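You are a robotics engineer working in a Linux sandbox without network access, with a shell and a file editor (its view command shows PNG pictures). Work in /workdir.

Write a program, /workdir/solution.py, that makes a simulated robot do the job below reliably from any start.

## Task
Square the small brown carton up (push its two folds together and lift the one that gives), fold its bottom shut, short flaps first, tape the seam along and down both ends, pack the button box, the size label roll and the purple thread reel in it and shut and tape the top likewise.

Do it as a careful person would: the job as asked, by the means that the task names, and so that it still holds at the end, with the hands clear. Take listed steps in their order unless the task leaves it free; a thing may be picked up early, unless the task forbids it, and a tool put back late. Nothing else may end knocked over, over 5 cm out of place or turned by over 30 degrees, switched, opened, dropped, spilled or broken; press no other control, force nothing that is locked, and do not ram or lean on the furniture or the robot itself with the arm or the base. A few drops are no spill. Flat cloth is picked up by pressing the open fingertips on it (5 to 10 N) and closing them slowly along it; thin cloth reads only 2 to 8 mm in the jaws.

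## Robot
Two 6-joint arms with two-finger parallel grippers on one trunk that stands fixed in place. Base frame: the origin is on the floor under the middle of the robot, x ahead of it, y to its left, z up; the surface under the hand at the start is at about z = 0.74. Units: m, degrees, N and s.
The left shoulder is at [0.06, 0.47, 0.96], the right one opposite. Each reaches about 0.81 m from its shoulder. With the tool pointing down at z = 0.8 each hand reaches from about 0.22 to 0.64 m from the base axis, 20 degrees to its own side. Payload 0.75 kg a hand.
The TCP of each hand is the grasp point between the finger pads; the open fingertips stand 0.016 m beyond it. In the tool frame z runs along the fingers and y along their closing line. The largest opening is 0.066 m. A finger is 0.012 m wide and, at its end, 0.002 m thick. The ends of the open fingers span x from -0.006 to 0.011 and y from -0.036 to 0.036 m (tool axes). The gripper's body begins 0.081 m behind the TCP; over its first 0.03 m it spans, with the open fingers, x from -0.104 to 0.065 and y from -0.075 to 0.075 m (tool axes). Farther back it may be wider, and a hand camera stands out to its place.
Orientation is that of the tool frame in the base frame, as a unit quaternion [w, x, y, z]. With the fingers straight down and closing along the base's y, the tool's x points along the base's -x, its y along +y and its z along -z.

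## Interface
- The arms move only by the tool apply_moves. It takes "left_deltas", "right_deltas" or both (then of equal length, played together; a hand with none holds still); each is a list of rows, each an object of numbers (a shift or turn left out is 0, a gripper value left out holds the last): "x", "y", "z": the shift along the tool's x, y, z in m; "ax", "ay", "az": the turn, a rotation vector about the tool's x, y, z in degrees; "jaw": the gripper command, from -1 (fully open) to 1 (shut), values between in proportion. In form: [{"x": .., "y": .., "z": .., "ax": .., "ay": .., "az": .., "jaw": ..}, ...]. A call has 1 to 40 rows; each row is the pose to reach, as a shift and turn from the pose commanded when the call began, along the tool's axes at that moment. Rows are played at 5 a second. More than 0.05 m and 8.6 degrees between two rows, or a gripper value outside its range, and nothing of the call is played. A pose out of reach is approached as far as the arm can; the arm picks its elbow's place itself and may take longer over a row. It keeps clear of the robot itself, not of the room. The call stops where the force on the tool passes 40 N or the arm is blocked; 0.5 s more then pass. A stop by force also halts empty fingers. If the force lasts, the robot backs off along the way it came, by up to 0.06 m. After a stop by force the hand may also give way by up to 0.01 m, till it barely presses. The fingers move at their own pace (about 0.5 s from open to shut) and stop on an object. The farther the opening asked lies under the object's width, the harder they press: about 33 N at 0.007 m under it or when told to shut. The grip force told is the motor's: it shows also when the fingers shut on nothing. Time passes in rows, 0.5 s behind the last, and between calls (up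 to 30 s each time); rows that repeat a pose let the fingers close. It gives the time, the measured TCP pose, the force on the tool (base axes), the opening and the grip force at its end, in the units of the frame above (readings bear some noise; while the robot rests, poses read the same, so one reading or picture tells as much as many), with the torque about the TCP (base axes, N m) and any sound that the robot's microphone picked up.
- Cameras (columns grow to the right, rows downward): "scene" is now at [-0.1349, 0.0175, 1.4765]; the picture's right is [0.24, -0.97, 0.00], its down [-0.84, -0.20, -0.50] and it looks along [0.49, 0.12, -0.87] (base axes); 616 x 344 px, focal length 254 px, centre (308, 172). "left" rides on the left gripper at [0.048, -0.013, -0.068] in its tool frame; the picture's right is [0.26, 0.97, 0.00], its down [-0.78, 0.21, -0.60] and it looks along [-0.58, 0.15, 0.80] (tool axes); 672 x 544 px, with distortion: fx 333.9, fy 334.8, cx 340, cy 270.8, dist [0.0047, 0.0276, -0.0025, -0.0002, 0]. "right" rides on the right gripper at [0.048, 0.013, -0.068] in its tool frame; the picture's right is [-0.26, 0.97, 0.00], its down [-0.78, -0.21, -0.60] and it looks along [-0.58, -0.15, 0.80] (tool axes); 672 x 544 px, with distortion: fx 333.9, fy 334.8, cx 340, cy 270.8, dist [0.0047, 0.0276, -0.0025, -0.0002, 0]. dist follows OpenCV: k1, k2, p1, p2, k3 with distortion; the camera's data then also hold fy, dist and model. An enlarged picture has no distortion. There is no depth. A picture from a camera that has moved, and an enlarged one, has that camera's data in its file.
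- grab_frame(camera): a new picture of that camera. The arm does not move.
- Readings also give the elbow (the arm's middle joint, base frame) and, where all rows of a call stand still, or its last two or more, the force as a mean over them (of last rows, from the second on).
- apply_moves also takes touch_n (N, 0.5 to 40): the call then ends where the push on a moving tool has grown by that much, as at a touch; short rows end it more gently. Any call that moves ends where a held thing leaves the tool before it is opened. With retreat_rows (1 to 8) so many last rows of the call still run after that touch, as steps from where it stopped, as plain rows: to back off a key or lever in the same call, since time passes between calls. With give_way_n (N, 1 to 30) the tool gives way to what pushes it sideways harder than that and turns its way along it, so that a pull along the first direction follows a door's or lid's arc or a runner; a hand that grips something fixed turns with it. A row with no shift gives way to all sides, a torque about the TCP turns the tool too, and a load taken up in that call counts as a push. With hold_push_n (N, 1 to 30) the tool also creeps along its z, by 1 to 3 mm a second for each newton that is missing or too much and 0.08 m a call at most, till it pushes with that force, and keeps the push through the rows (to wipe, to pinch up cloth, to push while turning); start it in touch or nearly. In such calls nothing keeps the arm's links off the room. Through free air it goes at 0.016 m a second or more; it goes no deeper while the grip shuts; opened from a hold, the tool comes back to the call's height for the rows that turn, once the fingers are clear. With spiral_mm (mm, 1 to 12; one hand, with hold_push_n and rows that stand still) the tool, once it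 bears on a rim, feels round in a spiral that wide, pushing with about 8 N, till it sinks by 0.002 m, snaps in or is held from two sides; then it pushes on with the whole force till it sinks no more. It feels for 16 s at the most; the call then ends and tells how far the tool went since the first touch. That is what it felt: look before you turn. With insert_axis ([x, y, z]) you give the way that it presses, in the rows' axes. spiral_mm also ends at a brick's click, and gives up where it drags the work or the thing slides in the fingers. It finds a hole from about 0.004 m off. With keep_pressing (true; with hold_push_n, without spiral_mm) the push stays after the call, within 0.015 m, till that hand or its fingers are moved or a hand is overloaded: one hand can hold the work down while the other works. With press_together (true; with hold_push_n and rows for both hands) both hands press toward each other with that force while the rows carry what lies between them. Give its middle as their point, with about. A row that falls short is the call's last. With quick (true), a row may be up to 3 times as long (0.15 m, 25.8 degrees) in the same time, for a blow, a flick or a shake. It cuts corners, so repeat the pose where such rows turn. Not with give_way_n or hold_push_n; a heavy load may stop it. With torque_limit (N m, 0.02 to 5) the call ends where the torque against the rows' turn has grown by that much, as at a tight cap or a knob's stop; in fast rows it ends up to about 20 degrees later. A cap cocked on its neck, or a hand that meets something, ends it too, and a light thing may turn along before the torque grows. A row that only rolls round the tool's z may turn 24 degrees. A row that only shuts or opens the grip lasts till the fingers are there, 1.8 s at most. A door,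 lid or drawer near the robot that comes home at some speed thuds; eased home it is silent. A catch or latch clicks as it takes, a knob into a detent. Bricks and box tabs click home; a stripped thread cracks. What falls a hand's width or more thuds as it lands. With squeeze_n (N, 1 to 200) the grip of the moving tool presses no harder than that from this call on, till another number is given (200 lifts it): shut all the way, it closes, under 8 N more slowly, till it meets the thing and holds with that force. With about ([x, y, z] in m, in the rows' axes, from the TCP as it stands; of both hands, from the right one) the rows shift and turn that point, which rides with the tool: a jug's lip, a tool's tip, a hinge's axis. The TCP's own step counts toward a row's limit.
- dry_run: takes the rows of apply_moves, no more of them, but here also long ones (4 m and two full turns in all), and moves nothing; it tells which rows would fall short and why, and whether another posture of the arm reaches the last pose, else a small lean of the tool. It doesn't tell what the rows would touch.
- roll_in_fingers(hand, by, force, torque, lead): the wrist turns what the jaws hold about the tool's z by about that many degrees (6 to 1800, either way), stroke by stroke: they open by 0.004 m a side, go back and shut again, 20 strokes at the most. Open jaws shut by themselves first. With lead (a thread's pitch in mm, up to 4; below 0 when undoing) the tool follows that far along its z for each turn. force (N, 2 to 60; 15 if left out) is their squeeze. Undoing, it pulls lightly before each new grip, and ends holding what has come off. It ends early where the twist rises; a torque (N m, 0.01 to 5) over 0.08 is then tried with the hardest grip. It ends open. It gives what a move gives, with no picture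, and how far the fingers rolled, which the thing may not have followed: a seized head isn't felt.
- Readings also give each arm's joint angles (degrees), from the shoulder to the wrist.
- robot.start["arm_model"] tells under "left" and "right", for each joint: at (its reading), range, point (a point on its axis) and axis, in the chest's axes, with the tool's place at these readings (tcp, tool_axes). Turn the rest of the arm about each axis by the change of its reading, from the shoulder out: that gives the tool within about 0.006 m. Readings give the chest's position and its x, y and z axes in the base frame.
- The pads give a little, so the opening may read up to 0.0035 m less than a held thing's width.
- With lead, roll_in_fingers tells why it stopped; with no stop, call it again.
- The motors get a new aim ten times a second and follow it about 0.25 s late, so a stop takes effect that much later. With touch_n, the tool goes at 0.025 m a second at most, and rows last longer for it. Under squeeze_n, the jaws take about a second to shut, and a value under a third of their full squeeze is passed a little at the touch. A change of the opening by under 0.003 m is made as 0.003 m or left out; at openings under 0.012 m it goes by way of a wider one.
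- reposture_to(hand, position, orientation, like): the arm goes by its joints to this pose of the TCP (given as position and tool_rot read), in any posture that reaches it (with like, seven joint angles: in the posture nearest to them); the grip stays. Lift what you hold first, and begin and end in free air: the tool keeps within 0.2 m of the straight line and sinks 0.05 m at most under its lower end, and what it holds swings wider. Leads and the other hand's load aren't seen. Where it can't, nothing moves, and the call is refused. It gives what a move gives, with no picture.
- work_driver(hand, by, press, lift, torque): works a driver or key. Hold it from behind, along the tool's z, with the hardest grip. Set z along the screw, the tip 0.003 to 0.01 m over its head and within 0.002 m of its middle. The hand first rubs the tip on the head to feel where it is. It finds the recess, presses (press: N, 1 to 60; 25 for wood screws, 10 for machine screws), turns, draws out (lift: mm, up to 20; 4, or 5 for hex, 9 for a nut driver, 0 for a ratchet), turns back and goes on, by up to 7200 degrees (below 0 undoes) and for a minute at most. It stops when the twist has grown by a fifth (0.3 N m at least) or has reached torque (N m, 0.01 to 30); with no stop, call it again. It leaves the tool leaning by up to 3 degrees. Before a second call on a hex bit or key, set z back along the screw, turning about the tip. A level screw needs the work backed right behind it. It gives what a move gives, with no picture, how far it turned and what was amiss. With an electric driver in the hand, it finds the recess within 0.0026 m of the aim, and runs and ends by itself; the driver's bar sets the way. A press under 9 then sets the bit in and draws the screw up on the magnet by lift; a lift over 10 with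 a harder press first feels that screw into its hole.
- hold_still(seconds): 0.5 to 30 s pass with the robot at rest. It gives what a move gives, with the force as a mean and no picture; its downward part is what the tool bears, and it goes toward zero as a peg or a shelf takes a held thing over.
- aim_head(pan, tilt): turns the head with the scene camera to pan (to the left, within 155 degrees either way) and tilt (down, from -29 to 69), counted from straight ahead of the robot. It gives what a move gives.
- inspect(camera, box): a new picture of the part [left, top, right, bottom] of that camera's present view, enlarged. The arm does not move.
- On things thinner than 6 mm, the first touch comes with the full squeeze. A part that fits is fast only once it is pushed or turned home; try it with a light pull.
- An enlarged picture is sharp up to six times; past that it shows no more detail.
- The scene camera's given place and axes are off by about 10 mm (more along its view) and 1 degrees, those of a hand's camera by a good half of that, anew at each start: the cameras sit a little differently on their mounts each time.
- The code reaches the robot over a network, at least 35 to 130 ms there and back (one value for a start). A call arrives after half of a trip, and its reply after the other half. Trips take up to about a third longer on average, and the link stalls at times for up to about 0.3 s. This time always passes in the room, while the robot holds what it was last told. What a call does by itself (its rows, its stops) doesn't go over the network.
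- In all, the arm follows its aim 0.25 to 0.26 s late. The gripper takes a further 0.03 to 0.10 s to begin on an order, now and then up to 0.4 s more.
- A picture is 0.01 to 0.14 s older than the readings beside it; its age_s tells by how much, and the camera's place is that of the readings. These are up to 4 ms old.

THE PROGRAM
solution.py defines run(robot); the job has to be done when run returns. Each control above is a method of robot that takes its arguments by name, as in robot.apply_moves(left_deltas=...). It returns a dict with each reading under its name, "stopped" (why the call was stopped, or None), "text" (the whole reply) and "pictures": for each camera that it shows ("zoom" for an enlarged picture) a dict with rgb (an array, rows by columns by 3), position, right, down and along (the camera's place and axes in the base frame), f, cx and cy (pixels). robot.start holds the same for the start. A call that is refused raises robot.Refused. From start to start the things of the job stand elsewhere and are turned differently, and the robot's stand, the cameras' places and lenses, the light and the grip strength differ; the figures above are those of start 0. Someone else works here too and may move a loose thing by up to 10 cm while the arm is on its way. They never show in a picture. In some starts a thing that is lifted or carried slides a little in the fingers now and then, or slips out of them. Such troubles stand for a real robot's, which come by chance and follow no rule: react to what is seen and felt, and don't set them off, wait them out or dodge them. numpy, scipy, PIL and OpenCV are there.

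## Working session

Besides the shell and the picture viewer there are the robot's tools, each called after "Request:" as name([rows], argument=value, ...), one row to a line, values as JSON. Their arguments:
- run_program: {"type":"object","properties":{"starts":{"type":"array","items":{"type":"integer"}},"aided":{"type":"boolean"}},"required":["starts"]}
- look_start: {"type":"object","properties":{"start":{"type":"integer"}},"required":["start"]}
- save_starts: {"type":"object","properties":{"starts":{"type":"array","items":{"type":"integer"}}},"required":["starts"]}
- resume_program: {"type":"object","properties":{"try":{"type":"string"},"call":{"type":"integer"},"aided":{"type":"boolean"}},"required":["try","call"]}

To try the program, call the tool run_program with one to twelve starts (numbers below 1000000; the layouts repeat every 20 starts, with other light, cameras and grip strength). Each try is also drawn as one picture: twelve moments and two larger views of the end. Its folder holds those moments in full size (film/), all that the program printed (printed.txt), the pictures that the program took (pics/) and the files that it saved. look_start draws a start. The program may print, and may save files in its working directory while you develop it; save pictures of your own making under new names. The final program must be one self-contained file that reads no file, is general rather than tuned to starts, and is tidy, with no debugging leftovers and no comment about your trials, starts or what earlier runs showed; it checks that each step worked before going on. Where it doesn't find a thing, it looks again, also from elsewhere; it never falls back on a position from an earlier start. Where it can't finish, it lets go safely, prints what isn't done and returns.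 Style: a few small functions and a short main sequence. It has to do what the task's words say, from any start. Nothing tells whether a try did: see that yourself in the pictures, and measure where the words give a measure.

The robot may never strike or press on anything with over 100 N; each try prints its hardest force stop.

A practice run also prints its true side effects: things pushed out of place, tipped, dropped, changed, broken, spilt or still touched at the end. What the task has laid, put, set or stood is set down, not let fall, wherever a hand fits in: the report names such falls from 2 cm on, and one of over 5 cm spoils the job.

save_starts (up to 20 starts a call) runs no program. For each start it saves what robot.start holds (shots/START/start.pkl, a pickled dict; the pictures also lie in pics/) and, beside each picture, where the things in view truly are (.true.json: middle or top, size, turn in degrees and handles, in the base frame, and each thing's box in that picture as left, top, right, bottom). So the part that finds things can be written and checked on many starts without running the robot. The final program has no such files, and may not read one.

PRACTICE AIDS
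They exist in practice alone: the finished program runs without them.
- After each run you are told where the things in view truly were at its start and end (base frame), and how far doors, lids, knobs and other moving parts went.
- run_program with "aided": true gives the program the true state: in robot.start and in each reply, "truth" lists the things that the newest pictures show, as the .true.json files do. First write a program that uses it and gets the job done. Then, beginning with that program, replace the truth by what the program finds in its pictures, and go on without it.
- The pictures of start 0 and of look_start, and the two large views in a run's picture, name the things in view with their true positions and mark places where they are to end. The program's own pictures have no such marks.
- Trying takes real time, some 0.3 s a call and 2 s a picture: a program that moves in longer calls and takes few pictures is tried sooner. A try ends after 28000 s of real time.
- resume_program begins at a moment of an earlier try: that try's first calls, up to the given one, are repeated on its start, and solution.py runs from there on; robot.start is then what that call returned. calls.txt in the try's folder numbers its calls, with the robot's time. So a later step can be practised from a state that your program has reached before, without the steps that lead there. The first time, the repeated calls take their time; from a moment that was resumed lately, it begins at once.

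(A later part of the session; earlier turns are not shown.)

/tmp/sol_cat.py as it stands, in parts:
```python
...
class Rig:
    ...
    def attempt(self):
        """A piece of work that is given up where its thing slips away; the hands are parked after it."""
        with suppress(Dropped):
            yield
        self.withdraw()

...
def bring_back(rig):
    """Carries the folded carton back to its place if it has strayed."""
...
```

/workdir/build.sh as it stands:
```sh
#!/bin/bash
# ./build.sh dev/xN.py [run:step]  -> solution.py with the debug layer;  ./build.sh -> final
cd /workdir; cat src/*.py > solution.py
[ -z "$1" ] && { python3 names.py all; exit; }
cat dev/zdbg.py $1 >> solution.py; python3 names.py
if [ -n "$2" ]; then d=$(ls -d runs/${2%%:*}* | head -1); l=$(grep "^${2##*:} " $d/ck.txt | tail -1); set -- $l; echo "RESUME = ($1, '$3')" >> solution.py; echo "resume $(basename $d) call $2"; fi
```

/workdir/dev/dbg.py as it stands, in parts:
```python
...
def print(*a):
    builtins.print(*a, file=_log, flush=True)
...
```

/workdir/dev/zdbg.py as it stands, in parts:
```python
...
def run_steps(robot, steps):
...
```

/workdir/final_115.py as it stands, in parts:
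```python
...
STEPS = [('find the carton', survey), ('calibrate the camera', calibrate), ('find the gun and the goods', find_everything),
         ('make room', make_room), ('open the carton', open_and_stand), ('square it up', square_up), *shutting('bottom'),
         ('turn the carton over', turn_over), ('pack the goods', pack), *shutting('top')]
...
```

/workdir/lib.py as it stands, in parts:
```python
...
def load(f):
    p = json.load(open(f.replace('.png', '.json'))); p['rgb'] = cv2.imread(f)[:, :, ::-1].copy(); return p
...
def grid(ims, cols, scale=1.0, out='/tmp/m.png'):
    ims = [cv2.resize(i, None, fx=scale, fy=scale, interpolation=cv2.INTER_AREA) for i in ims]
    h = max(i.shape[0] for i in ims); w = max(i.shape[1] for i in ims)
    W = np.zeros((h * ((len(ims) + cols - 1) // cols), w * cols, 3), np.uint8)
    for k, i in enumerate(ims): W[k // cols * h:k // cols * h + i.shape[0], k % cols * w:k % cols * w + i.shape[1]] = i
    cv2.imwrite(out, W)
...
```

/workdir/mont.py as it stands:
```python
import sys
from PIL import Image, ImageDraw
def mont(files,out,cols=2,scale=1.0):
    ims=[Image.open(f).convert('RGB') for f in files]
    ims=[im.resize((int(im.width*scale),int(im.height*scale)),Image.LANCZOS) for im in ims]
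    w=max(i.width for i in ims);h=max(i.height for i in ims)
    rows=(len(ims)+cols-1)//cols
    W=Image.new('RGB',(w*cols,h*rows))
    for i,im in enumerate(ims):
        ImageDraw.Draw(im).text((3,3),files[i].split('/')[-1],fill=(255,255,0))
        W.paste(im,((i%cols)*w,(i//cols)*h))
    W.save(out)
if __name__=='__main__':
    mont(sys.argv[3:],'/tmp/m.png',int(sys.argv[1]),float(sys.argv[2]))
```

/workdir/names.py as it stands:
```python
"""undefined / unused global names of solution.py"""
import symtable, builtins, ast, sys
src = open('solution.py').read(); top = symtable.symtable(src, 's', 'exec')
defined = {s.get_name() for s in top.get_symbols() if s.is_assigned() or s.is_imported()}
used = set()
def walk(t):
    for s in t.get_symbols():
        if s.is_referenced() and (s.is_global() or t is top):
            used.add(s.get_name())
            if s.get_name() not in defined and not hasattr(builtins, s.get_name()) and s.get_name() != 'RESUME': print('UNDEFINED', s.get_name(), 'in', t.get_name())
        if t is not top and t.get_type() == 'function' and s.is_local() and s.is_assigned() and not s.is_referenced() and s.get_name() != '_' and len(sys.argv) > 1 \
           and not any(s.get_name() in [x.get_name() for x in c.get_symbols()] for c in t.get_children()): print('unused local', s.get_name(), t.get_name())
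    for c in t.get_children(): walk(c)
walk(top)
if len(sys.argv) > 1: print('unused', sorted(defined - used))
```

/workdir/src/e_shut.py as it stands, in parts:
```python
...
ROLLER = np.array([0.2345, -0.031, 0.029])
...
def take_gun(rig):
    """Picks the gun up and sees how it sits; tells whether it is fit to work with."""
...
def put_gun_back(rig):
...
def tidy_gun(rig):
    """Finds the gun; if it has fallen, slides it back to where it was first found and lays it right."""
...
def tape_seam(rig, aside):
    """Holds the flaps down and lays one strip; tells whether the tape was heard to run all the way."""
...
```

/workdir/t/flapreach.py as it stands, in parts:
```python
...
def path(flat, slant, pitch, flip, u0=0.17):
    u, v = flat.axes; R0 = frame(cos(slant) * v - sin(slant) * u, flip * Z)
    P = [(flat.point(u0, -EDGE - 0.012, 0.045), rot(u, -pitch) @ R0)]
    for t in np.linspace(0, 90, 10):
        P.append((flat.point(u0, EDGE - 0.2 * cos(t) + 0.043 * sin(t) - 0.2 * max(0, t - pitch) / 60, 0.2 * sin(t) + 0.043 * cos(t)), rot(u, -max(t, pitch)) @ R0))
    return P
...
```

View /tmp/m.png

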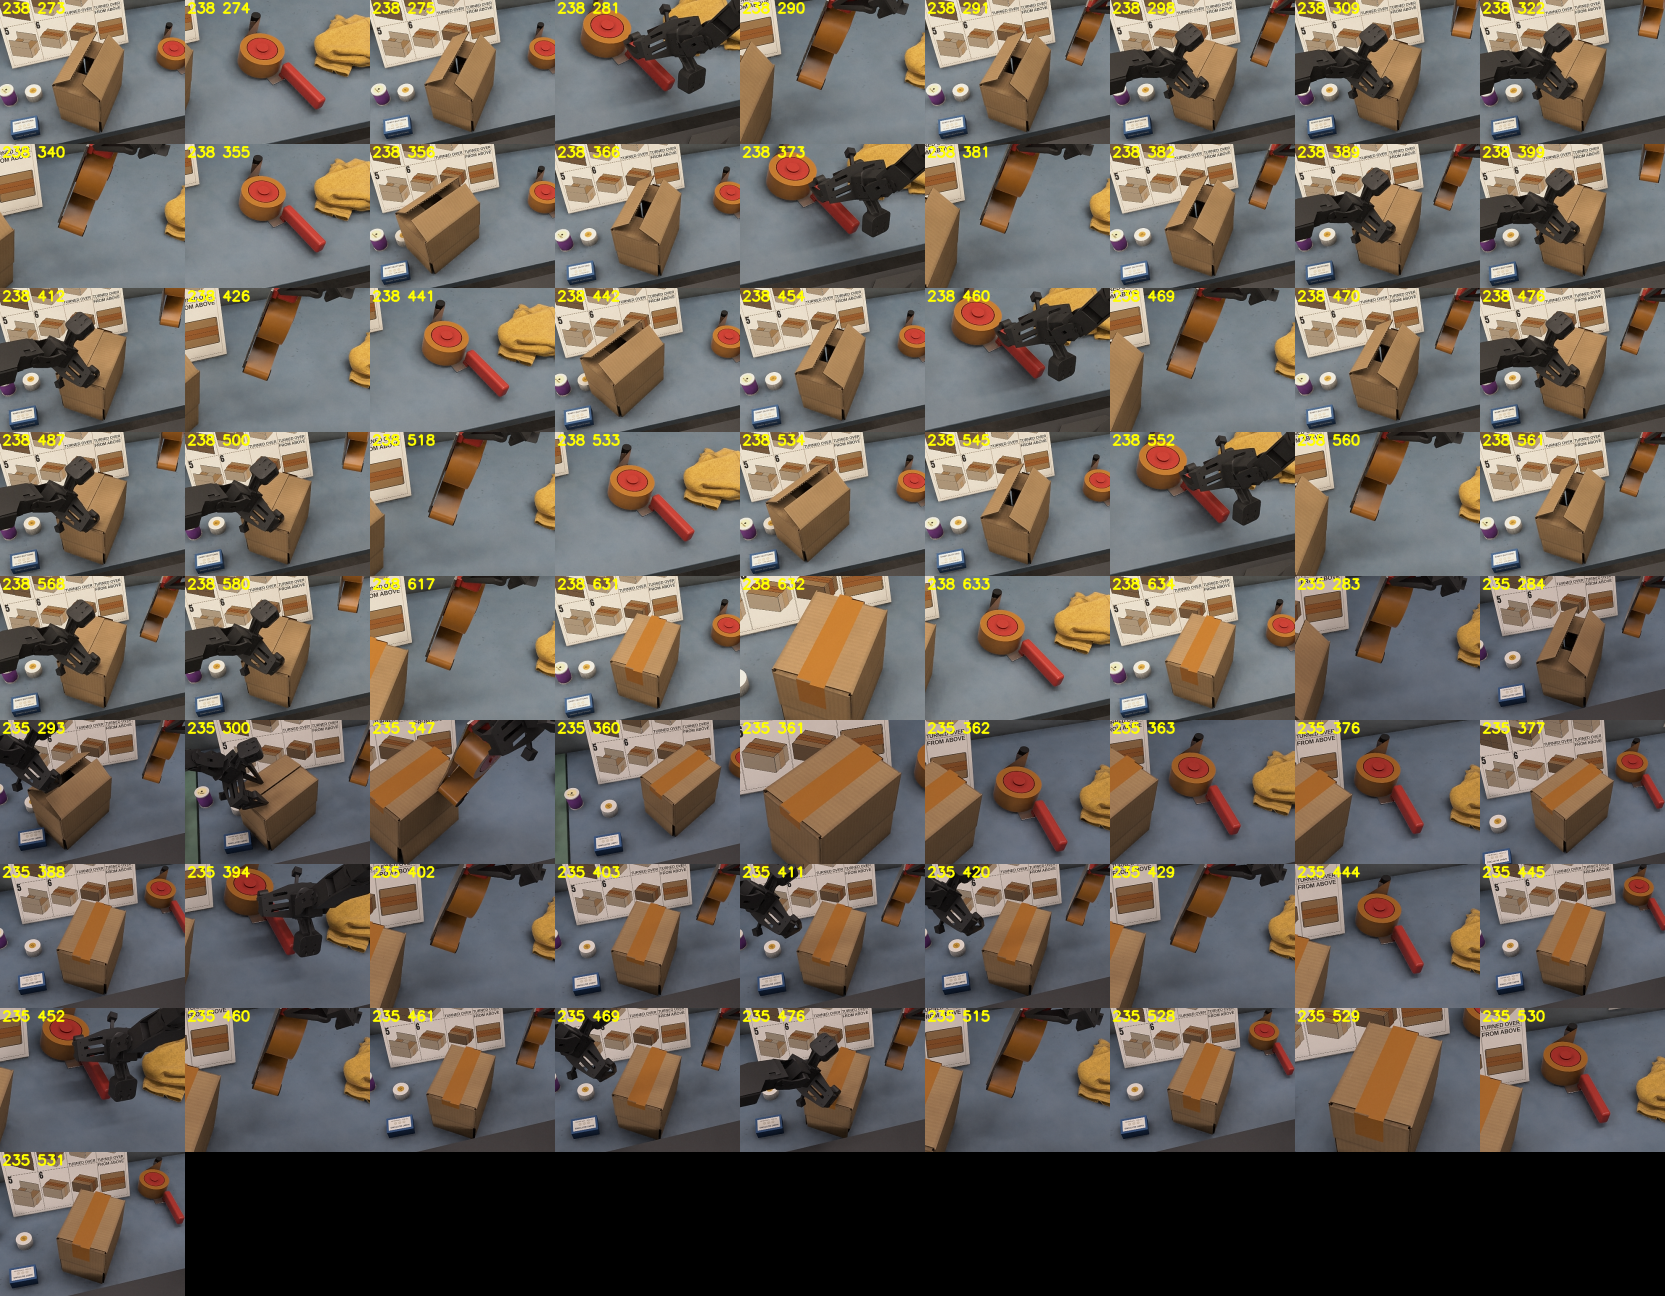

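```bash
cd /workdir && cat > dev/x8.py <<'EOF'
TEST = [s for _, s in STEPS][:10]
def run(robot): run_steps(robot, TEST)
EOF
./build.sh dev/x8.py; cat t/passes.py
```

```text
import sys,glob,re,os
rows=[]
for pre in sys.argv[1:]:
  for run in sorted(glob.glob('/workdir/runs/%s*'%pre)):
    if not os.path.exists(run+'/trace.txt'): continue
    T=[l for l in open(run+'/trace.txt') if ' ROLLER at' not in l]
    L=open(run+'/log.txt').read()
    ran=re.findall(r'GRIP \w+ (-?\d+) (-?\d+)\n(?:(?!    GRIP).*\n)*?    TAPE ran (\w+)\n(?:(?!    GRIP).*\n)*    GRIP.*\n((?:(?!    GRIP|==).*\n)*)',L)
    passes=[];cur=None
    for l in T:
        if 'hold_shut' in l.split()[2] and (cur is None or cur): cur=[];passes.append(cur)
        if l.split()[2].startswith('roll') and cur is not None: cur.append(l)
    passes=[p for p in passes if p]
    for k,p in enumerate(passes):
        def tr(l):
            m=re.search(r'est\((.*?)\) true\((.*?)\)',l); 
            return m and (list(map(int,m[1].split())),list(map(int,m[2].split())))
        def hd(l): return ''.join(w[0] for w in l.split('HEARD ')[1].strip().split(', ')) if 'HEARD' in l else '-'
        top=[l for l in p if 'tape_top' in l]; far=[l for l in p if 'tape_far' in l]
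        s='%s %d far[%s]'%(os.path.basename(run).replace('start',''),k,' '.join(hd(l) for l in far[1:]))
        if tr(far[-2]): s+=' y%d z%d'%tuple(tr(far[-2])[1][1:])
        s+=' top['+' '.join(hd(l) for l in top)+'] y '+' '.join('%d/%d'%(tr(l)[0][1],tr(l)[1][1]) for l in top if tr(l))
        if k<len(ran): s+=' grip %s %s %s'%(ran[k][0],ran[k][1],'ok' if ran[k][2]=='True' and 'shows False' not in ran[k][3] else 'FAIL')
        print(s)
```

Request:
run_program(starts=[238,235], aided=true)

```text
start 238: the program ran to its end; ended at 768 s after 316 calls; force stops 0; side effects: none; picture: runs/116_start238/film.png
truly, at the start (base frame, m): small brown carton middle [0.418, -0.084, 0.742], turned -91.0 degrees; button box middle [0.326, 0.103, 0.756], turned -91.0 degrees; small brown carton inside top [0.375, -0.083, 0.808], turned -91.0 degrees; size label roll middle [0.444, 0.068, 0.755], turned -90.0 degrees; purple thread reel middle [0.444, 0.143, 0.769], turned 35.0 degrees; green thumb knob middle [0.399, 0.26, 0.757], turned -90.0 degrees; blue thumb knob middle [0.451, 0.26, 0.757], turned -90.0 degrees; small brown carton back bottom flap middle [0.334, -0.213, 0.75], turned to 0.0 degrees (shut 90.0, open 0.0); tension spring middle [0.399, 0.31, 0.757], turned -90.0 degrees; small brown carton back wall middle [0.416, -0.214, 0.75], turned to 178.0 degrees (shut 90.0, open 0.0); small brown carton front bottom flap middle [0.336, -0.083, 0.742], turned to 0.0 degrees (shut 90.0, open 0.0); yellow thumb knob middle [0.503, 0.26, 0.757], turned -90.0 degrees; small brown carton left bottom flap middle [0.341, -0.053, 0.748], turned to 0.0 degrees (shut 90.0, open 0.0); spring peg board middle [0.477, 0.285, 0.747], turned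 -90.0 degrees; small brown carton left wall middle [0.418, -0.054, 0.748], turned to 2.0 degrees (shut 90.0, open 0.0); tension spring middle [0.503, 0.31, 0.757], turned -90.0 degrees
truly, at the end (base frame, m): small brown carton middle [0.429, -0.064, 0.854], turned 145.0 degrees; button box middle [0.326, 0.103, 0.756], turned -91.0 degrees; small brown carton inside top [0.391, -0.119, 0.896], turned 145.0 degrees; size label roll middle [0.444, 0.068, 0.755], turned -90.0 degrees; purple thread reel middle [0.444, 0.143, 0.769], turned 35.0 degrees; tension spring middle [0.399, 0.31, 0.757], turned -90.0 degrees; green thumb knob middle [0.399, 0.26, 0.757], turned -90.0 degrees; eyelet bar middle [0.412, 0.49, 0.75], turned -88.0 degrees; blue thumb knob middle [0.451, 0.26, 0.757], turned -90.0 degrees; red tape gun middle [0.451, -0.434, 0.769], turned 15.0 degrees; yellow t-shirt middle [0.486, -0.657, 0.763], its own corners (two of the hem, then the upper outer ends) [[0.397, -0.677, 0.742], [0.467, -0.736, 0.755], [0.541, -0.745, 0.751], [0.451, -0.556, 0.741]], the middle of its top edge [0.593, -0.69, 0.754], 24% lying open; spring peg board middle [0.477, 0.285, 0.747], turned -90.0 degrees; tension spring middle [0.503, 0.31, 0.757], turned -90.0 degrees; yellow thumb knob middle [0.503, 0.26, 0.757], turned -90.0 degrees; small brown carton back wall middle [0.348, -0.17, 0.854], turned to 93.0 degrees (shut 90.0, open 0.0); tension spring middle [0.555, 0.31, 0.757], turned -90.0 degrees
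truly, parts that move: small brown carton back bottom flap turns from 90 (shut) to 0 (open) degrees: 0 at the start, -3 to 90.4 on the way, 89.9 at the end; small brown carton back wall turns from 90 (shut) to 0 (open) degrees: 178 at the start, 47.3 to 178 on the way, 93 at the end; small brown carton front bottom flap turns from 90 (shut) to 0 (open) degrees: 0 at the start, -1.3 to 90.4 on the way, 90.4 at the end; small brown carton left bottom flap turns from 90 (shut) to 0 (open) degrees: 0 at the start, -1.6 to 142.6 on the way, 90 at the end; small brown carton left wall turns from 90 (shut) to 0 (open) degrees: 2 at the start, 2 to 132.7 on the way, 87 at the end; small brown carton back top flap turns from 90 (shut) to 0 (open) degrees: 0 at the start, -0.9 to 4.1 on the way, 1.9 at the end; small brown carton right bottom flap turns from 90 (shut) to 0 (open) degrees: -0 at the start, -0 to 140.6 on the way, 90.2 at the end; small brown carton left top flap turns from 90 (shut) to 0 (open) degrees: 0 at the start, -0.1 to 0 on the way, -0 at the end

start 235: the program ran to its end; ended at 751 s after 304 calls; force stops 0; side effects: none; picture: runs/116_start235/film.png
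truly, at the start (base frame, m): small brown carton middle [0.343, -0.107, 0.742], turned -102.0 degrees; button box middle [0.306, 0.078, 0.756], turned 87.0 degrees; small brown carton inside top [0.302, -0.098, 0.808], turned -102.0 degrees; size label roll middle [0.432, 0.062, 0.755], turned -145.0 degrees; purple thread reel middle [0.486, 0.164, 0.769], turned 69.0 degrees; small brown carton left wall middle [0.35, -0.077, 0.748], turned to 2.0 degrees (shut 90.0, open 0.0); small brown carton back wall middle [0.316, -0.234, 0.75], turned to 178.0 degrees (shut 90.0, open 0.0); small brown carton left bottom flap middle [0.274, -0.061, 0.748], turned to 0.0 degrees (shut 90.0, open 0.0); small brown carton front bottom flap middle [0.264, -0.09, 0.742], turned to 0.0 degrees (shut 90.0, open 0.0); small brown carton back bottom flap middle [0.237, -0.217, 0.75], turned to 0.0 degrees (shut 90.0, open 0.0); small brown carton left top flap middle [0.425, -0.093, 0.748], turned to 0.0 degrees (shut 90.0, open 0.0); small brown carton front top flap middle [0.423, -0.124, 0.742], turned to 0.0 degrees (shut 90.0, open 0.0); small brown carton back top flap middle [0.396, -0.251, 0.75], turned to 0.0 degrees (shut 90.0, open 0.0); carton leaflet middle [0.621, -0.12, 0.873], turned -92.0 degrees; green thumb knob middle [0.349, 0.26, 0.757], turned -90.0 degrees; blue thumb knob middle [0.401, 0.26, 0.757], turned -90.0 degrees
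truly, at the end (base frame, m): small brown carton middle [0.307, -0.173, 0.854], turned -31.0 degrees; button box middle [0.306, 0.078, 0.756], turned 87.0 degrees; small brown carton inside top [0.342, -0.116, 0.896], turned -31.0 degrees; size label roll middle [0.432, 0.062, 0.755], turned -145.0 degrees; purple thread reel middle [0.486, 0.164, 0.769], turned 69.0 degrees; tension spring middle [0.349, 0.31, 0.757], turned -90.0 degrees; green thumb knob middle [0.349, 0.26, 0.757], turned -90.0 degrees; tension spring middle [0.401, 0.31, 0.757], turned -90.0 degrees; blue thumb knob middle [0.401, 0.26, 0.757], turned -90.0 degrees; eyelet bar middle [0.362, 0.49, 0.75], turned -88.0 degrees; tension spring middle [0.453, 0.31, 0.757], turned -90.0 degrees; yellow t-shirt middle [0.436, -0.657, 0.763], its own corners (two of the hem, then the upper outer ends) [[0.347, -0.677, 0.742], [0.417, -0.736, 0.755], [0.491, -0.745, 0.751], [0.401, -0.556, 0.741]], the middle of its top edge [0.543, -0.69, 0.754], 24% lying open; spring peg board middle [0.427, 0.285, 0.747], turned -90.0 degrees; yellow thumb knob middle [0.453, 0.26, 0.757], turned -90.0 degrees; red thumb knob middle [0.505, 0.26, 0.757], turned -90.0 degrees; small brown carton front bottom flap middle [0.324, -0.145, 0.902], turned to 90.2 degrees (shut 90.0, open 0.0)
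truly, parts that move: small brown carton left wall turns from 90 (shut) to 0 (open) degrees: 2 at the start, 2 to 133 on the way, 89.1 at the end; small brown carton back wall turns from 90 (shut) to 0 (open) degrees: 178 at the start, 47 to 178 on the way, 90.9 at the end; small brown carton left bottom flap turns from 90 (shut) to 0 (open) degrees: 0 at the start, -5.2 to 144.1 on the way, 90.2 at the end; small brown carton front bottom flap turns from 90 (shut) to 0 (open) degrees: 0 at the start, -0.8 to 90.4 on the way, 90.2 at the end; small brown carton back bottom flap turns from 90 (shut) to 0 (open) degrees: 0 at the start, -1.9 to 90.4 on the way, 90.4 at the end; small brown carton left top flap turns from 90 (shut) to 0 (open) degrees: 0 at the start, 0 to 0 on the way, 0 at the end; small brown carton front top flap turns from 90 (shut) to 0 (open) degrees: 0 at the start, -0.9 to 7.5 on the way, 1.9 at the end; small brown carton back top flap turns from 90 (shut) to 0 (open) degrees: 0 at the start, -2.1 to 4.3 on the way, 1.9 at the end
```

```bash
cd /workdir && python3 t/passes.py 116; cat build.sh | head -40; for r in 115_start238 115_start235; do echo $r; awk '$4=="inspect"{ if (p==$1-1 && pp==$1-2) print pp, $2; pp=p; p=$1}' runs/$r/calls.txt | tr '\n' ';'; echo; done; grep "^==" runs/116_start23*/log.txt | grep "== [789]"; sed -n '/== 8/,/== 9/p' runs/116_start238/log.txt | cut -c1-160;  sed -n '/== 8/,/== 9/p' runs/116_start235/log.txt | cut -c1-160
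```

```text
116_235 0 far[- - - r r r] y5 z-15 top[r rrr r rr] y 8/3 8/4 4/0 10/2 grip 14 -11 ok
116_238 0 far[r - - r r -] y1 z-9 top[- rrr r rr] y 4/-1 8/-3 9/-4 8/-7 grip 2 -16 ok
#!/bin/bash
# ./build.sh dev/xN.py [run:step]  -> solution.py with the debug layer;  ./build.sh -> final
cd /workdir; cat src/*.py > solution.py
[ -z "$1" ] && { python3 names.py all; exit; }
cat dev/zdbg.py $1 >> solution.py; python3 names.py
if [ -n "$2" ]; then d=$(ls -d runs/${2%%:*}* | head -1); l=$(grep "^${2##*:} " $d/ck.txt | tail -1); set -- $l; echo "RESUME = ($1, '$3')" >> solution.py; echo "resume $(basename $d) call $2"; fi
115_start238
42 53.8;43 54.8;44 55.1;45 55.5;46 55.9;47 56.0;234 565.9;576 1381.2;577 1382.4;606 1462.8;607 1463.1;608 1463.3;634 1514.1;660 1564.2;683 1607.6;696 1632.2;697 1632.4;719 1669.7;831 2018.9;909 2212.0;
115_start235
42 54.0;43 55.0;44 55.4;45 55.8;46 56.0;47 56.2;229 558.6;315 772.5;316 773.7;475 1164.8;476 1166.1;503 1248.0;504 1248.3;505 1248.6;530 1298.5;554 1347.8;578 1398.2;592 1423.8;701 1764.6;774 1947.4;
runs/116_start235/log.txt:== 7 fold_long_flaps #187 t=429
runs/116_start235/log.txt:== 8 tape #228 t=563
runs/116_start235/log.txt:== 9 tidy_gun #302 t=748
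runs/116_start238/log.txt:== 7 fold_long_flaps #197 t=435
runs/116_start238/log.txt:== 8 tape #238 t=572
runs/116_start238/log.txt:== 9 tidy_gun #314 t=765
== 8 tape #238 t=572
    the tape gun (371 -472) 16 err (1 0)
    box #240 (379 -105) yaw -33.8 angle 87.5 flaps [41. 51.] err (-3 1) 0.2 true angle 87.1
    GRIP True 2 -16
    box #255 (378 -106) yaw -32.8 angle 87.5 flaps [41. 37.] err (-4 1) 1.2 true angle 87.1
    box #261 (377 -110) yaw -33.5 angle 87.5 flaps [90 90] err (-4 1) 0.5 true angle 87.0
  #292 heard snap
    TAPE ran True
    GRIP True -10 -14
    box #313 (387 -117) yaw -34.1 angle 87.5 flaps [90 90] err (-1 0) 0.9 true angle 87.0
    TAPE shows True
     true (429 -64 854) yaw 145.0 tilt 90 z [0.806, 0.902];babof=89.9 batf=1.9 baw=93.0 fbof=90.4 lbof=90.0 lw=87.0 rbof=90.2 rw=87.0
== 9 tidy_gun #314 t=765
== 8 tape #228 t=563
    the tape gun (429 -446) -1 err (4 -1)
    box #230 (338 -111) yaw -30.3 angle 87.5 flaps [39. 50.] err (-1 3) -0.3 true angle 89.0
    GRIP True 14 -11
    box #244 (338 -111) yaw -30.5 angle 87.5 flaps [39. 50.] err (-1 3) -0.5 true angle 89.0
    box #251 (337 -115) yaw -31.4 angle 87.5 flaps [90 90] err (0 4) -0.4 true angle 89.1
  #282 heard snap
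    TAPE ran True
    GRIP True 7 -10
    box #301 (341 -114) yaw -31.2 angle 87.5 flaps [90 90] err (-2 3) -0.2 true angle 89.1
    TAPE shows True
     true (307 -173 854) yaw -31.0 tilt 90 z [0.806, 0.902];babof=90.4 batf=1.9 baw=90.9 fbof=90.2 ftf=1.9 lbof=90.2 lw=89.1 rbof=90.0 rw=89.1
== 9 tidy_gun #302 t=748
```

```bash
cd /workdir && ./build.sh dev/x8.py 116_start238:8; sed -n 232,237p runs/115_start238/calls.txt
```

```text
resume 116_start238 call 238
232 557.7 s apply_moves
233 563.5 s apply_moves
234 563.6 s inspect
235 564.7 s inspect
236 565.9 s inspect
237 573.0 s apply_moves
```

Request:
resume_program(try="115_start238", call=234, aided=true)

```text
start 238: the program ran to its end; ended at 756 s after 77 calls; force stops 0; side effects: none; picture: runs/117_start238/film.png
truly, at the start (base frame, m): small brown carton middle [0.418, -0.084, 0.742], turned -91.0 degrees; button box middle [0.326, 0.103, 0.756], turned -91.0 degrees; small brown carton inside top [0.375, -0.083, 0.808], turned -91.0 degrees; size label roll middle [0.444, 0.068, 0.755], turned -90.0 degrees; purple thread reel middle [0.444, 0.143, 0.769], turned 35.0 degrees; green thumb knob middle [0.399, 0.26, 0.757], turned -90.0 degrees; blue thumb knob middle [0.451, 0.26, 0.757], turned -90.0 degrees; small brown carton back bottom flap middle [0.334, -0.213, 0.75], turned to 0.0 degrees (shut 90.0, open 0.0); tension spring middle [0.399, 0.31, 0.757], turned -90.0 degrees; small brown carton back wall middle [0.416, -0.214, 0.75], turned to 178.0 degrees (shut 90.0, open 0.0); small brown carton front bottom flap middle [0.336, -0.083, 0.742], turned to 0.0 degrees (shut 90.0, open 0.0); yellow thumb knob middle [0.503, 0.26, 0.757], turned -90.0 degrees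; small brown carton left bottom flap middle [0.341, -0.053, 0.748], turned to 0.0 degrees (shut 90.0, open 0.0); spring peg board middle [0.477, 0.285, 0.747], turned -90.0 degrees; small brown carton left wall middle [0.418, -0.054, 0.748], turned to 2.0 degrees (shut 90.0, open 0.0); tension spring middle [0.503, 0.31, 0.757], turned -90.0 degrees
truly, at the end (base frame, m): small brown carton middle [0.433, -0.062, 0.854], turned 147.0 degrees; button box middle [0.326, 0.103, 0.756], turned -91.0 degrees; small brown carton inside top [0.396, -0.118, 0.896], turned 147.0 degrees; size label roll middle [0.444, 0.068, 0.755], turned -90.0 degrees; purple thread reel middle [0.444, 0.143, 0.769], turned 35.0 degrees; tension spring middle [0.399, 0.31, 0.757], turned -90.0 degrees; green thumb knob middle [0.399, 0.26, 0.757], turned -90.0 degrees; eyelet bar middle [0.412, 0.49, 0.75], turned -88.0 degrees; blue thumb knob middle [0.451, 0.26, 0.757], turned -90.0 degrees; red tape gun middle [0.452, -0.432, 0.769], turned 15.0 degrees; yellow t-shirt middle [0.486, -0.657, 0.763], its own corners (two of the hem, then the upper outer ends) [[0.397, -0.677, 0.742], [0.467, -0.736, 0.755], [0.541, -0.745, 0.751], [0.451, -0.556, 0.741]], the middle of its top edge [0.593, -0.69, 0.754], 24% lying open; spring peg board middle [0.477, 0.285, 0.747], turned -90.0 degrees; tension spring middle [0.503, 0.31, 0.757], turned -90.0 degrees; yellow thumb knob middle [0.503, 0.26, 0.757], turned -90.0 degrees; tension spring middle [0.555, 0.31, 0.757], turned -90.0 degrees; small brown carton back wall middle [0.354, -0.17, 0.854], turned to 93.0 degrees (shut 90.0, open 0.0)
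truly, parts that move: small brown carton back bottom flap turns from 90 (shut) to 0 (open) degrees: 0 at the start, -3.2 to 90.4 on the way, 89.9 at the end; small brown carton back wall turns from 90 (shut) to 0 (open) degrees: 178 at the start, 47.9 to 178 on the way, 93 at the end; small brown carton front bottom flap turns from 90 (shut) to 0 (open) degrees: 0 at the start, -1.4 to 90.4 on the way, 90.4 at the end; small brown carton left bottom flap turns from 90 (shut) to 0 (open) degrees: 0 at the start, -0.5 to 143.9 on the way, 90 at the end; small brown carton left wall turns from 90 (shut) to 0 (open) degrees: 2 at the start, 2 to 132.1 on the way, 87 at the end; small brown carton back top flap turns from 90 (shut) to 0 (open) degrees: 0 at the start, -1 to 3.6 on the way, 1.8 at the end; small brown carton left top flap turns from 90 (shut) to 0 (open) degrees: 0 at the start, -0.2 to 0 on the way, -0.1 at the end; small brown carton front top flap turns from 90 (shut) to 0 (open) degrees: 0 at the start, -0.5 to 4.7 on the way, 0.1 at the end
```

```bash
cd /workdir && python3 t/passes.py 117; for r in 117_start238 116_start238 116_start235; do echo $r; grep -v "ROLLER at" runs/$r/trace.txt | grep "tape_far" | cut -c1-175; done; sed -n 248,275p runs/115_start238/calls.txt | awk '{printf "%s:%s:%s ", $1,$2,substr($4,1,3)}'
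```

```text
117_238 0 far[- - r r - r] y1 z-7 top[- rrr r rr] y 3/-2 6/-4 8/-4 4/-9 grip 2 -16 ok
117_start238
#263 t629 roll1465<tape_far_1473 |R (557 -196 990) e(1 -3 -22) F(19 7 -2) w22 ROLLER est(124 3 -75) true(115 -2 -62) || (424 -56 854) y146 t90 z(806 902) babof=90 batf=3 fbof=
#264 t629 settle339<tape_far_1474 |R (559 -194 1002) e(2 0 -9) F(-15 -7 -8) w22 ROLLER est(124 7 -62) true(114 3 -49)
#265 t630 settle339<tape_far_1474 |R (562 -192 1010) e(6 2 -2) F(-16 -7 -8) w22 ROLLER est(126 10 -55) true(118 8 -42)
#266 t633 roll1465<tape_far_1477 |R (540 -183 1011) e(19 -12 -1) F(20 3 -1) w23 ROLLER est(108 5 -57) true(111 2 -50)
#267 t634 roll1465<tape_far_1477 |R (538 -183 1015) e(16 -11 -3) F(-9 -7 -10) w23 ROLLER est(107 3 -52) true(110 -1 -45)
#268 t635 roll1465<tape_far_1477 |R (538 -183 1018) e(17 -12 -4) F(2 -3 -10) w23 ROLLER est(105 5 -49) true(111 -2 -43) HEARD rip
#269 t636 roll1465<tape_far_1477 |R (538 -183 1031) e(18 -13 -6) F(4 -4 -12) w23 ROLLER est(105 4 -36) true(111 -2 -30) HEARD rip
#270 t638 roll1465<tape_far_1477 |R (537 -182 1055) e(18 -12 -4) F(-9 -9 -11) w23 ROLLER est(105 4 -12) true(110 1 -7)
#271 t642 roll1465<tape_far_1479 |R (505 -155 1097) e(11 4 -3) F(18 8 4) w22 ROLLER est(71 4 28) true(61 -2 38) HEARD rip
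116_start238
#262 t638 roll1465<tape_far_1473 |R (551 -202 992) e(-1 -3 -20) F(18 5 -1) w22 ROLLER est(123 -1 -73) true(112 -3 -60) || (421 -59 854) y146 t90 z(806 902) babof=90 batf=4 fbo
#263 t639 settle339<tape_far_1474 |R (554 -199 1004) e(2 0 -8) F(-14 -6 -9) w22 ROLLER est(124 4 -61) true(114 2 -48)
#264 t640 settle339<tape_far_1474 |R (558 -196 1008) e(6 3 -4) F(-15 -6 -8) w22 ROLLER est(125 9 -57) true(116 6 -44)
#265 t640 settle339<tape_far_1474 |R (558 -195 1010) e(6 4 -2) F(-17 -7 -8) w22 ROLLER est(125 10 -55) true(115 7 -42)
#266 t643 roll1465<tape_far_1477 |R (536 -185 1010) e(19 -10 -2) F(20 3 -2) w23 ROLLER est(107 6 -57) true(111 2 -50) HEARD rip
#267 t644 roll1465<tape_far_1477 |R (534 -186 1014) e(17 -10 -4) F(3 -3 -10) w23 ROLLER est(105 4 -53) true(111 -1 -46)
#268 t645 roll1465<tape_far_1477 |R (534 -186 1017) e(18 -10 -5) F(2 -3 -11) w23 ROLLER est(105 4 -50) true(111 -1 -43)
#269 t647 roll1465<tape_far_1477 |R (534 -184 1033) e(18 -9 -4) F(2 -4 -11) w23 ROLLER est(104 5 -34) true(112 -1 -28) HEARD rip
#270 t648 roll1465<tape_far_1477 |R (533 -184 1053) e(18 -9 -6) F(-8 -8 -11) w23 ROLLER est(103 5 -14) true(110 1 -9) HEARD rip
#271 t652 roll1465<tape_far_1479 |R (501 -157 1098) e(11 7 -2) F(17 9 4) w22 ROLLER est(69 5 28) true(58 -2 39)
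116_start235
#252 t626 roll1465<tape_far_1473 |R (508 -202 986) e(-3 -3 -15) F(2 0 1) w22 ROLLER est(124 0 -69) true(123 0 -70) || (301 -177 853) y-31 t90 z(805 901) babof=88 batf=-2 fbof=
#253 t627 settle339<tape_far_1474 |R (512 -198 993) e(1 1 -8) F(-11 -5 -7) w22 ROLLER est(126 5 -61) true(122 6 -61)
#254 t628 settle339<tape_far_1474 |R (516 -196 998) e(5 3 -3) F(-12 -4 -6) w22 ROLLER est(128 8 -57) true(125 8 -57)
#255 t629 settle339<tape_far_1474 |R (516 -195 998) e(5 4 -2) F(-12 -5 -6) w22 ROLLER est(128 9 -56) true(125 9 -56)
#256 t632 roll1465<tape_far_1477 |R (494 -187 1000) e(19 -10 0) F(18 3 -3) w22 ROLLER est(109 6 -56) true(111 6 -57)
#257 t632 roll1465<tape_far_1477 |R (492 -187 1003) e(16 -9 -4) F(4 -4 -10) w22 ROLLER est(107 5 -53) true(111 6 -56) || (301 -177 853) y-31 t90 z(805 901) babof=88 batf=-2 fb
#258 t634 roll1465<tape_far_1477 |R (492 -187 1007) e(17 -10 -4) F(5 -2 -11) w22 ROLLER est(106 4 -49) true(111 4 -52)
#259 t635 roll1465<tape_far_1477 |R (491 -186 1022) e(17 -10 -4) F(6 -2 -11) w22 ROLLER est(105 4 -34) true(110 4 -37) || (301 -177 853) y-31 t90 z(805 902) babof=88 batf=-2 f
#260 t637 roll1465<tape_far_1477 |R (491 -185 1044) e(18 -10 -4) F(5 -3 -11) w22 ROLLER est(105 5 -12) true(110 5 -15) HEARD rip
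#261 t640 roll1465<tape_far_1479 |R (458 -162 1087) e(9 5 -2) F(14 6 0) w22 ROLLER est(73 2 29) true(74 0 27) || (301 -177 853) y-31 t90 z(805 901) babof=88 batf=-2 fbof=90 ft
248:605.1:app 249:607.4:app 250:607.5:ins 251:607.7:ins 252:612.0:app 253:613.0:app 254:613.7:app 255:615.7:app 256:621.3:app 257:621.3:ins 258:627.4:app 259:628.2:app 260:628.9:app 261:629.7:app 262:632.5:app 263:633.4:app 264:634.4:app 265:635.8:app 266:637.5:app 267:642.9:app 268:643.0:ins 269:648.2:app 270:649.0:app 271:649.7:app 272:650.5:app 273:651.2:app 274:654.0:app 275:655.0:app 
```

```bash
cd /workdir && python3 mont.py 3 0.9 runs/115_start238/pics/{290,298,309,322,340,356}_zoom.png
```

```text
(no output)
```

View /tmp/m.png

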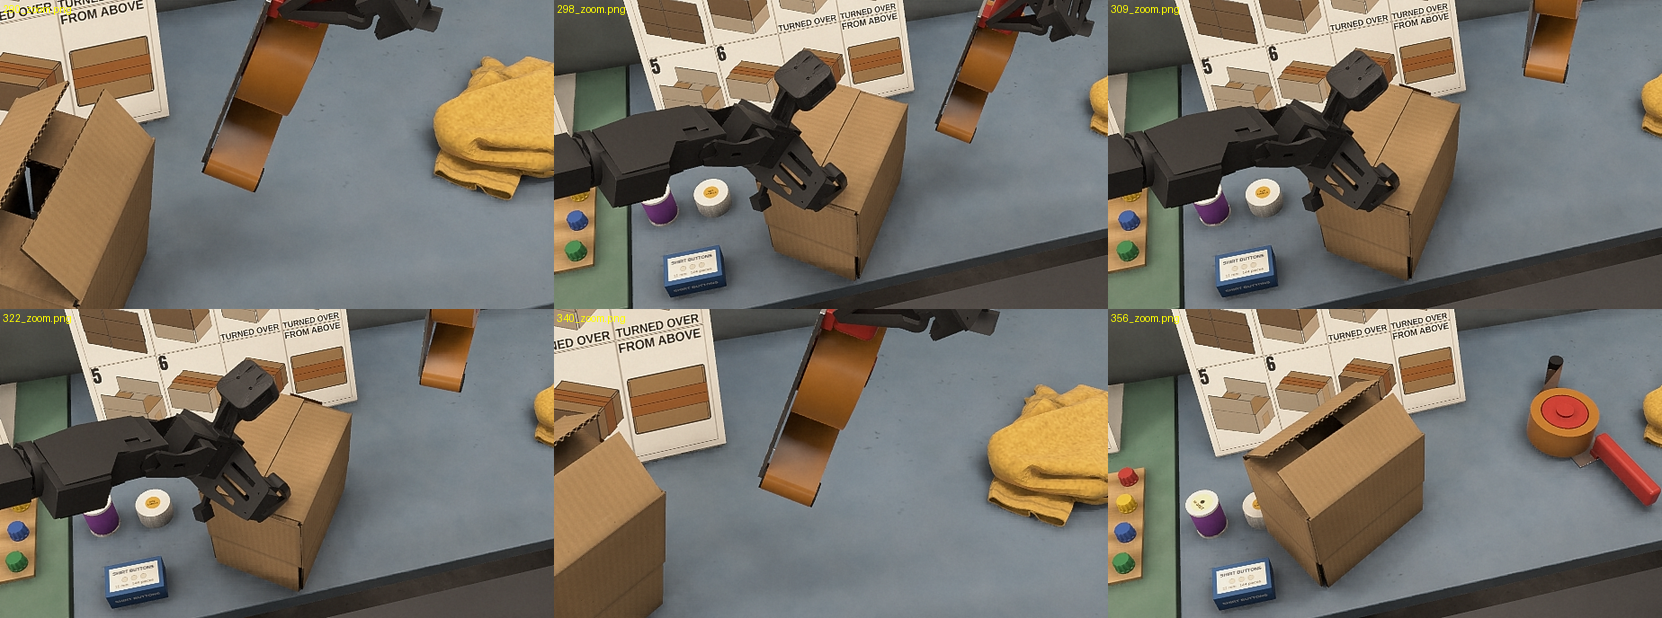

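```bash
cd /workdir && cat > t/far.py <<'EOF'
import sys,glob,re,os,numpy as np
rows={}
for pre in sys.argv[1:]:
  for run in sorted(glob.glob('/workdir/runs/%s*'%pre)):
    if not os.path.exists(run+'/trace.txt'): continue
    T=[l for l in open(run+'/trace.txt') if ' ROLLER at' not in l]
    for k,l in enumerate(T):
        if 'settle' in l.split()[2] and 'tape_far' in l.split()[2] and 'settle' not in T[k-1].split()[2]:
            j=k
            while 'settle' in T[j+1].split()[2]: j+=1
            g=lambda l:[np.array(list(map(int,x.split()))) for x in re.search(r'est\((.*?)\) true\((.*?)\)',l).groups()]
            try: e0,t0=g(T[k-1]); e,t=g(T[j])
            except AttributeError: continue
            hd=lambda l:''.join(w[0] for w in l.split('HEARD ')[1].strip().split(', ')) if 'HEARD' in l else '-'
            s=''.join(hd(x) for x in T[j+1:j+6])
            rows.setdefault(int(run.split('start')[1])%20,[]).append('%d,%d,%d %s:%s'%(t0[0],t[0]-e[0],t[2]-e[2],hd(T[k-1]),s))
for k in sorted(rows): print(k,' | '.join(rows[k]))
EOF
python3 t/far.py 110 112 114 116 117 | cut -c1-230; ls runs/117_start238/pics | grep zoom.png | sort -n | tr '\n' ' '
```

```text
0 113,-7,11 -:---rr | 112,-8,14 -:--rrr | 112,-5,10 -:r-srrr
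1 112,-5,15 -:r-r-r | 112,-3,14 -:rsrsr-rr
2 115,-6,9 -:--rrr | 113,-8,8 -:rsr-rr
3 115,-9,11 -:r--rr | 112,-9,12 -:r--rr
4 120,-8,11 -:-r-r- | 118,-8,10 -:r--rr
5 126,1,-8 -:----r | 132,5,-12 -:----r | 133,2,-13 -:---rr | 124,0,-10 -:r--r- | 124,1,-9 -:-r-r- | 125,1,-10 -:r--r- | 123,1,-10 -:----- | 128,-1,-9 -:----- | 131,0,-6 -:----- | 124,1,-12 -:---r- | 132,2,-12 -:r--r- | 124,1,-10 -
6 121,-3,-2 -:---rrr | 121,-3,0 -:rr-srrr
7 114,-11,17 -:r-r-r | 115,-12,18 -:rr--r
8 121,-9,2 -:---rr | 120,-7,1 -:r--srr
9 113,-14,17 -:r--rr | 112,-12,17 -:rr--r
10 115,-9,9 -:--rrr | 115,-11,8 -:rsr-rr | 117,-11,8 -:--rrr | 116,-12,8 -:rsr-rr | 117,-12,9 -:--rrr | 116,-12,8 -:rsr-rr
11 116,-7,7 -:--rr- | 115,-6,7 -:r-srrr | 119,-8,7 -:--rrr | 115,-9,2 -:rr-srr | 119,-7,5 -:---rr | 116,-8,5 -:r-srr-
12 123,-15,0 -:---rr | 120,-12,0 -:r--srr | 122,-11,3 -:---rr | 118,-12,3 -:r-srrr | 123,-14,4 -:---rr | 117,-12,-3 -:r-rsrr
13 122,-3,-1 -:---rr | 120,-4,-1 -:rr-srrr | 123,-5,0 -:---rr | 116,-5,2 -:r-srrr
14 119,-8,6 -:--rrr | 116,-8,7 -:r-srrr | 123,-9,3 -:---rrr | 118,-9,2 -:r--srr
15 123,1,-2 -:---rr | 122,-1,-2 -:r--srr | 124,-3,1 -:---rr | 120,-4,-1 -:r--srr | 123,-3,0 -:---rr
16 125,-4,-4 -:---rr | 120,-3,-4 -:rr-srrr | 122,-3,0 -:---rr | 122,-4,-3 -:rr-srr
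17 124,-6,-7 -:---rr | 122,-3,-2 -:r-rsrr | 125,-1,-4 -:---rr | 121,-1,-4 -:r-rsrr
18 113,-11,10 -:-r-rr | 114,-9,10 -:rsrsr-rr | 115,-11,13 -:r--rr | 112,-10,13 -:rsr-srrr | 111,-11,13 -:rsrsr-rr | 112,-10,13 -:r--rr | 115,-8,13 -:--rr-
19 115,-13,10 -:--r-r | 115,-12,9 -:r-srrr | 120,-11,7 -:-r-rr | 116,-10,5 -:r-srrr
275_zoom.png 276_zoom.png 277_zoom.png 283_zoom.png 292_zoom.png 293_zoom.png 301_zoom.png 340_zoom.png 354_zoom.png 355_zoom.png 356_zoom.png 
```

```bash
cd /workdir && python3 - <<'EOF'
import sys; sys.path.insert(0,'/workdir')
from lib import *
a=cv2.imread('runs/115_start238/pics/290_zoom.png'); b=cv2.imread('runs/117_start238/pics/292_zoom.png')
for f in ('runs/115_start238/pics/290_zoom.json','runs/117_start238/pics/292_zoom.json'): print({k:v for k,v in json.load(open(f)).items() if k in('along','f','cx','cy')})
ims=[cv2.imread('runs/115_start238/film/%s.png'%n) for n in ('06_732s','07_959s')]
print(ims[0].shape)
ims=[cv2.resize(i,(760,int(760*i.shape[0]/i.shape[1]))) for i in ims]
grid([a,b]+ims,2)
EOF
```

```text
{'along': [0.5938, -0.1589, -0.7888], 'f': 1033.2, 'cx': 124.9, 'cy': 273.7}
{'along': [0.5938, -0.1589, -0.7888], 'f': 1033.2, 'cx': 126.8, 'cy': 273.7}
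(400, 640, 3)
```

View /tmp/m.png

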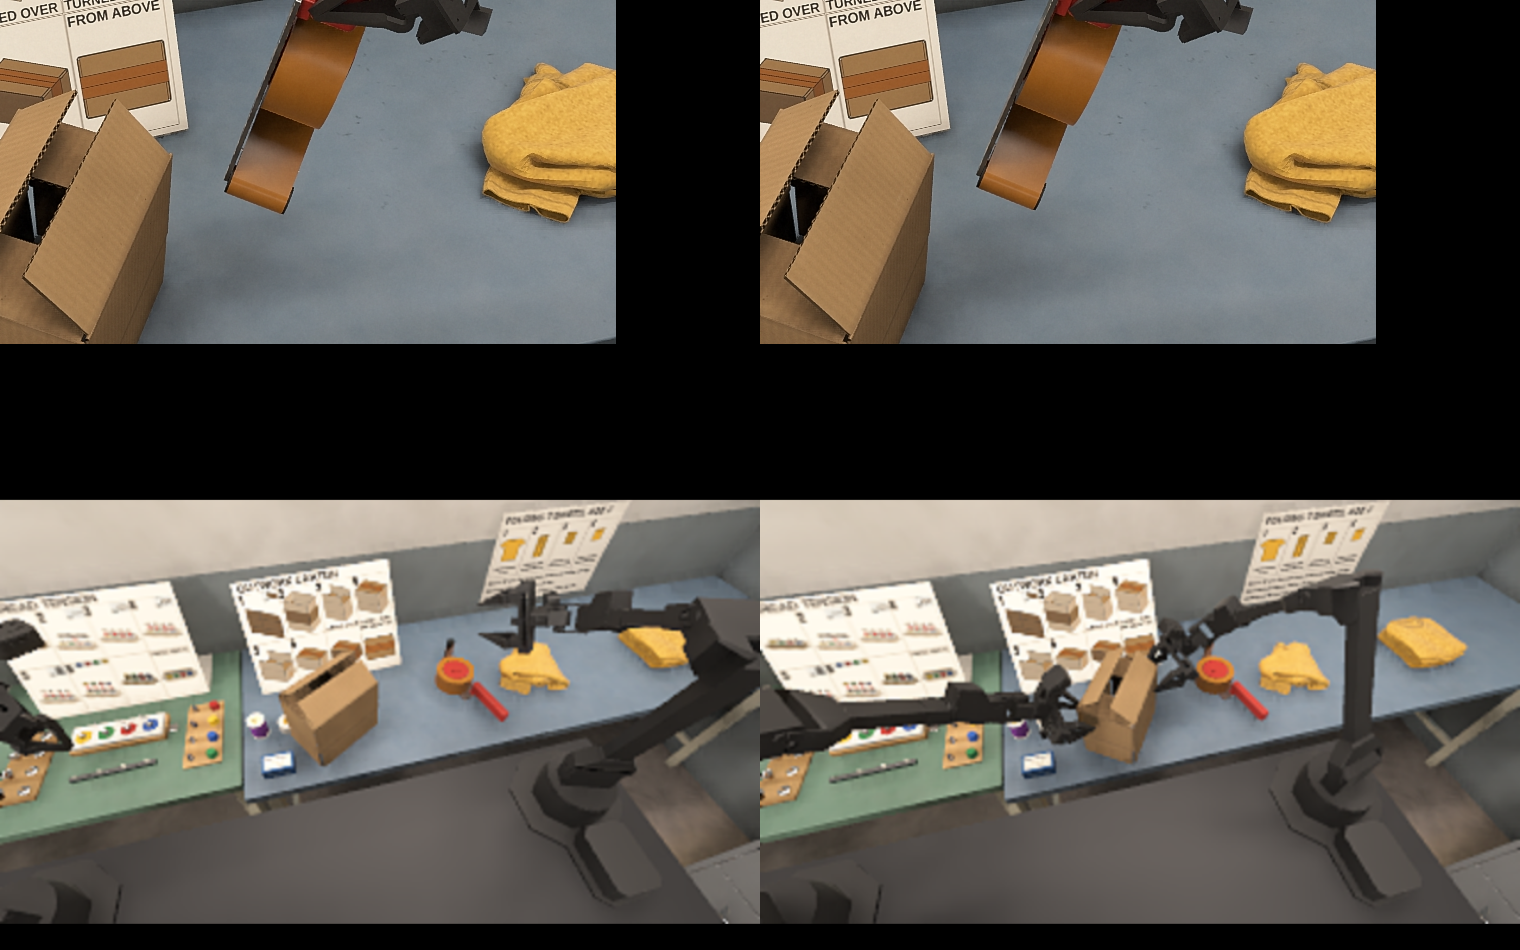

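```bash
cd /workdir && cat > dev/x9.py <<'EOF'
OFF = -0.007
def once(rig):
    tidy_gun(rig); bring_back(rig)
    with rig.attempt():
        take_gun(rig) and tape_seam(rig, OFF)
        put_gun_back(rig)
TEST = [s for _, s in STEPS][:8] + [once]
def run(robot): run_steps(robot, TEST)
EOF
./build.sh dev/x9.py 116_start238:8
```

```text
resume 116_start238 call 238
```

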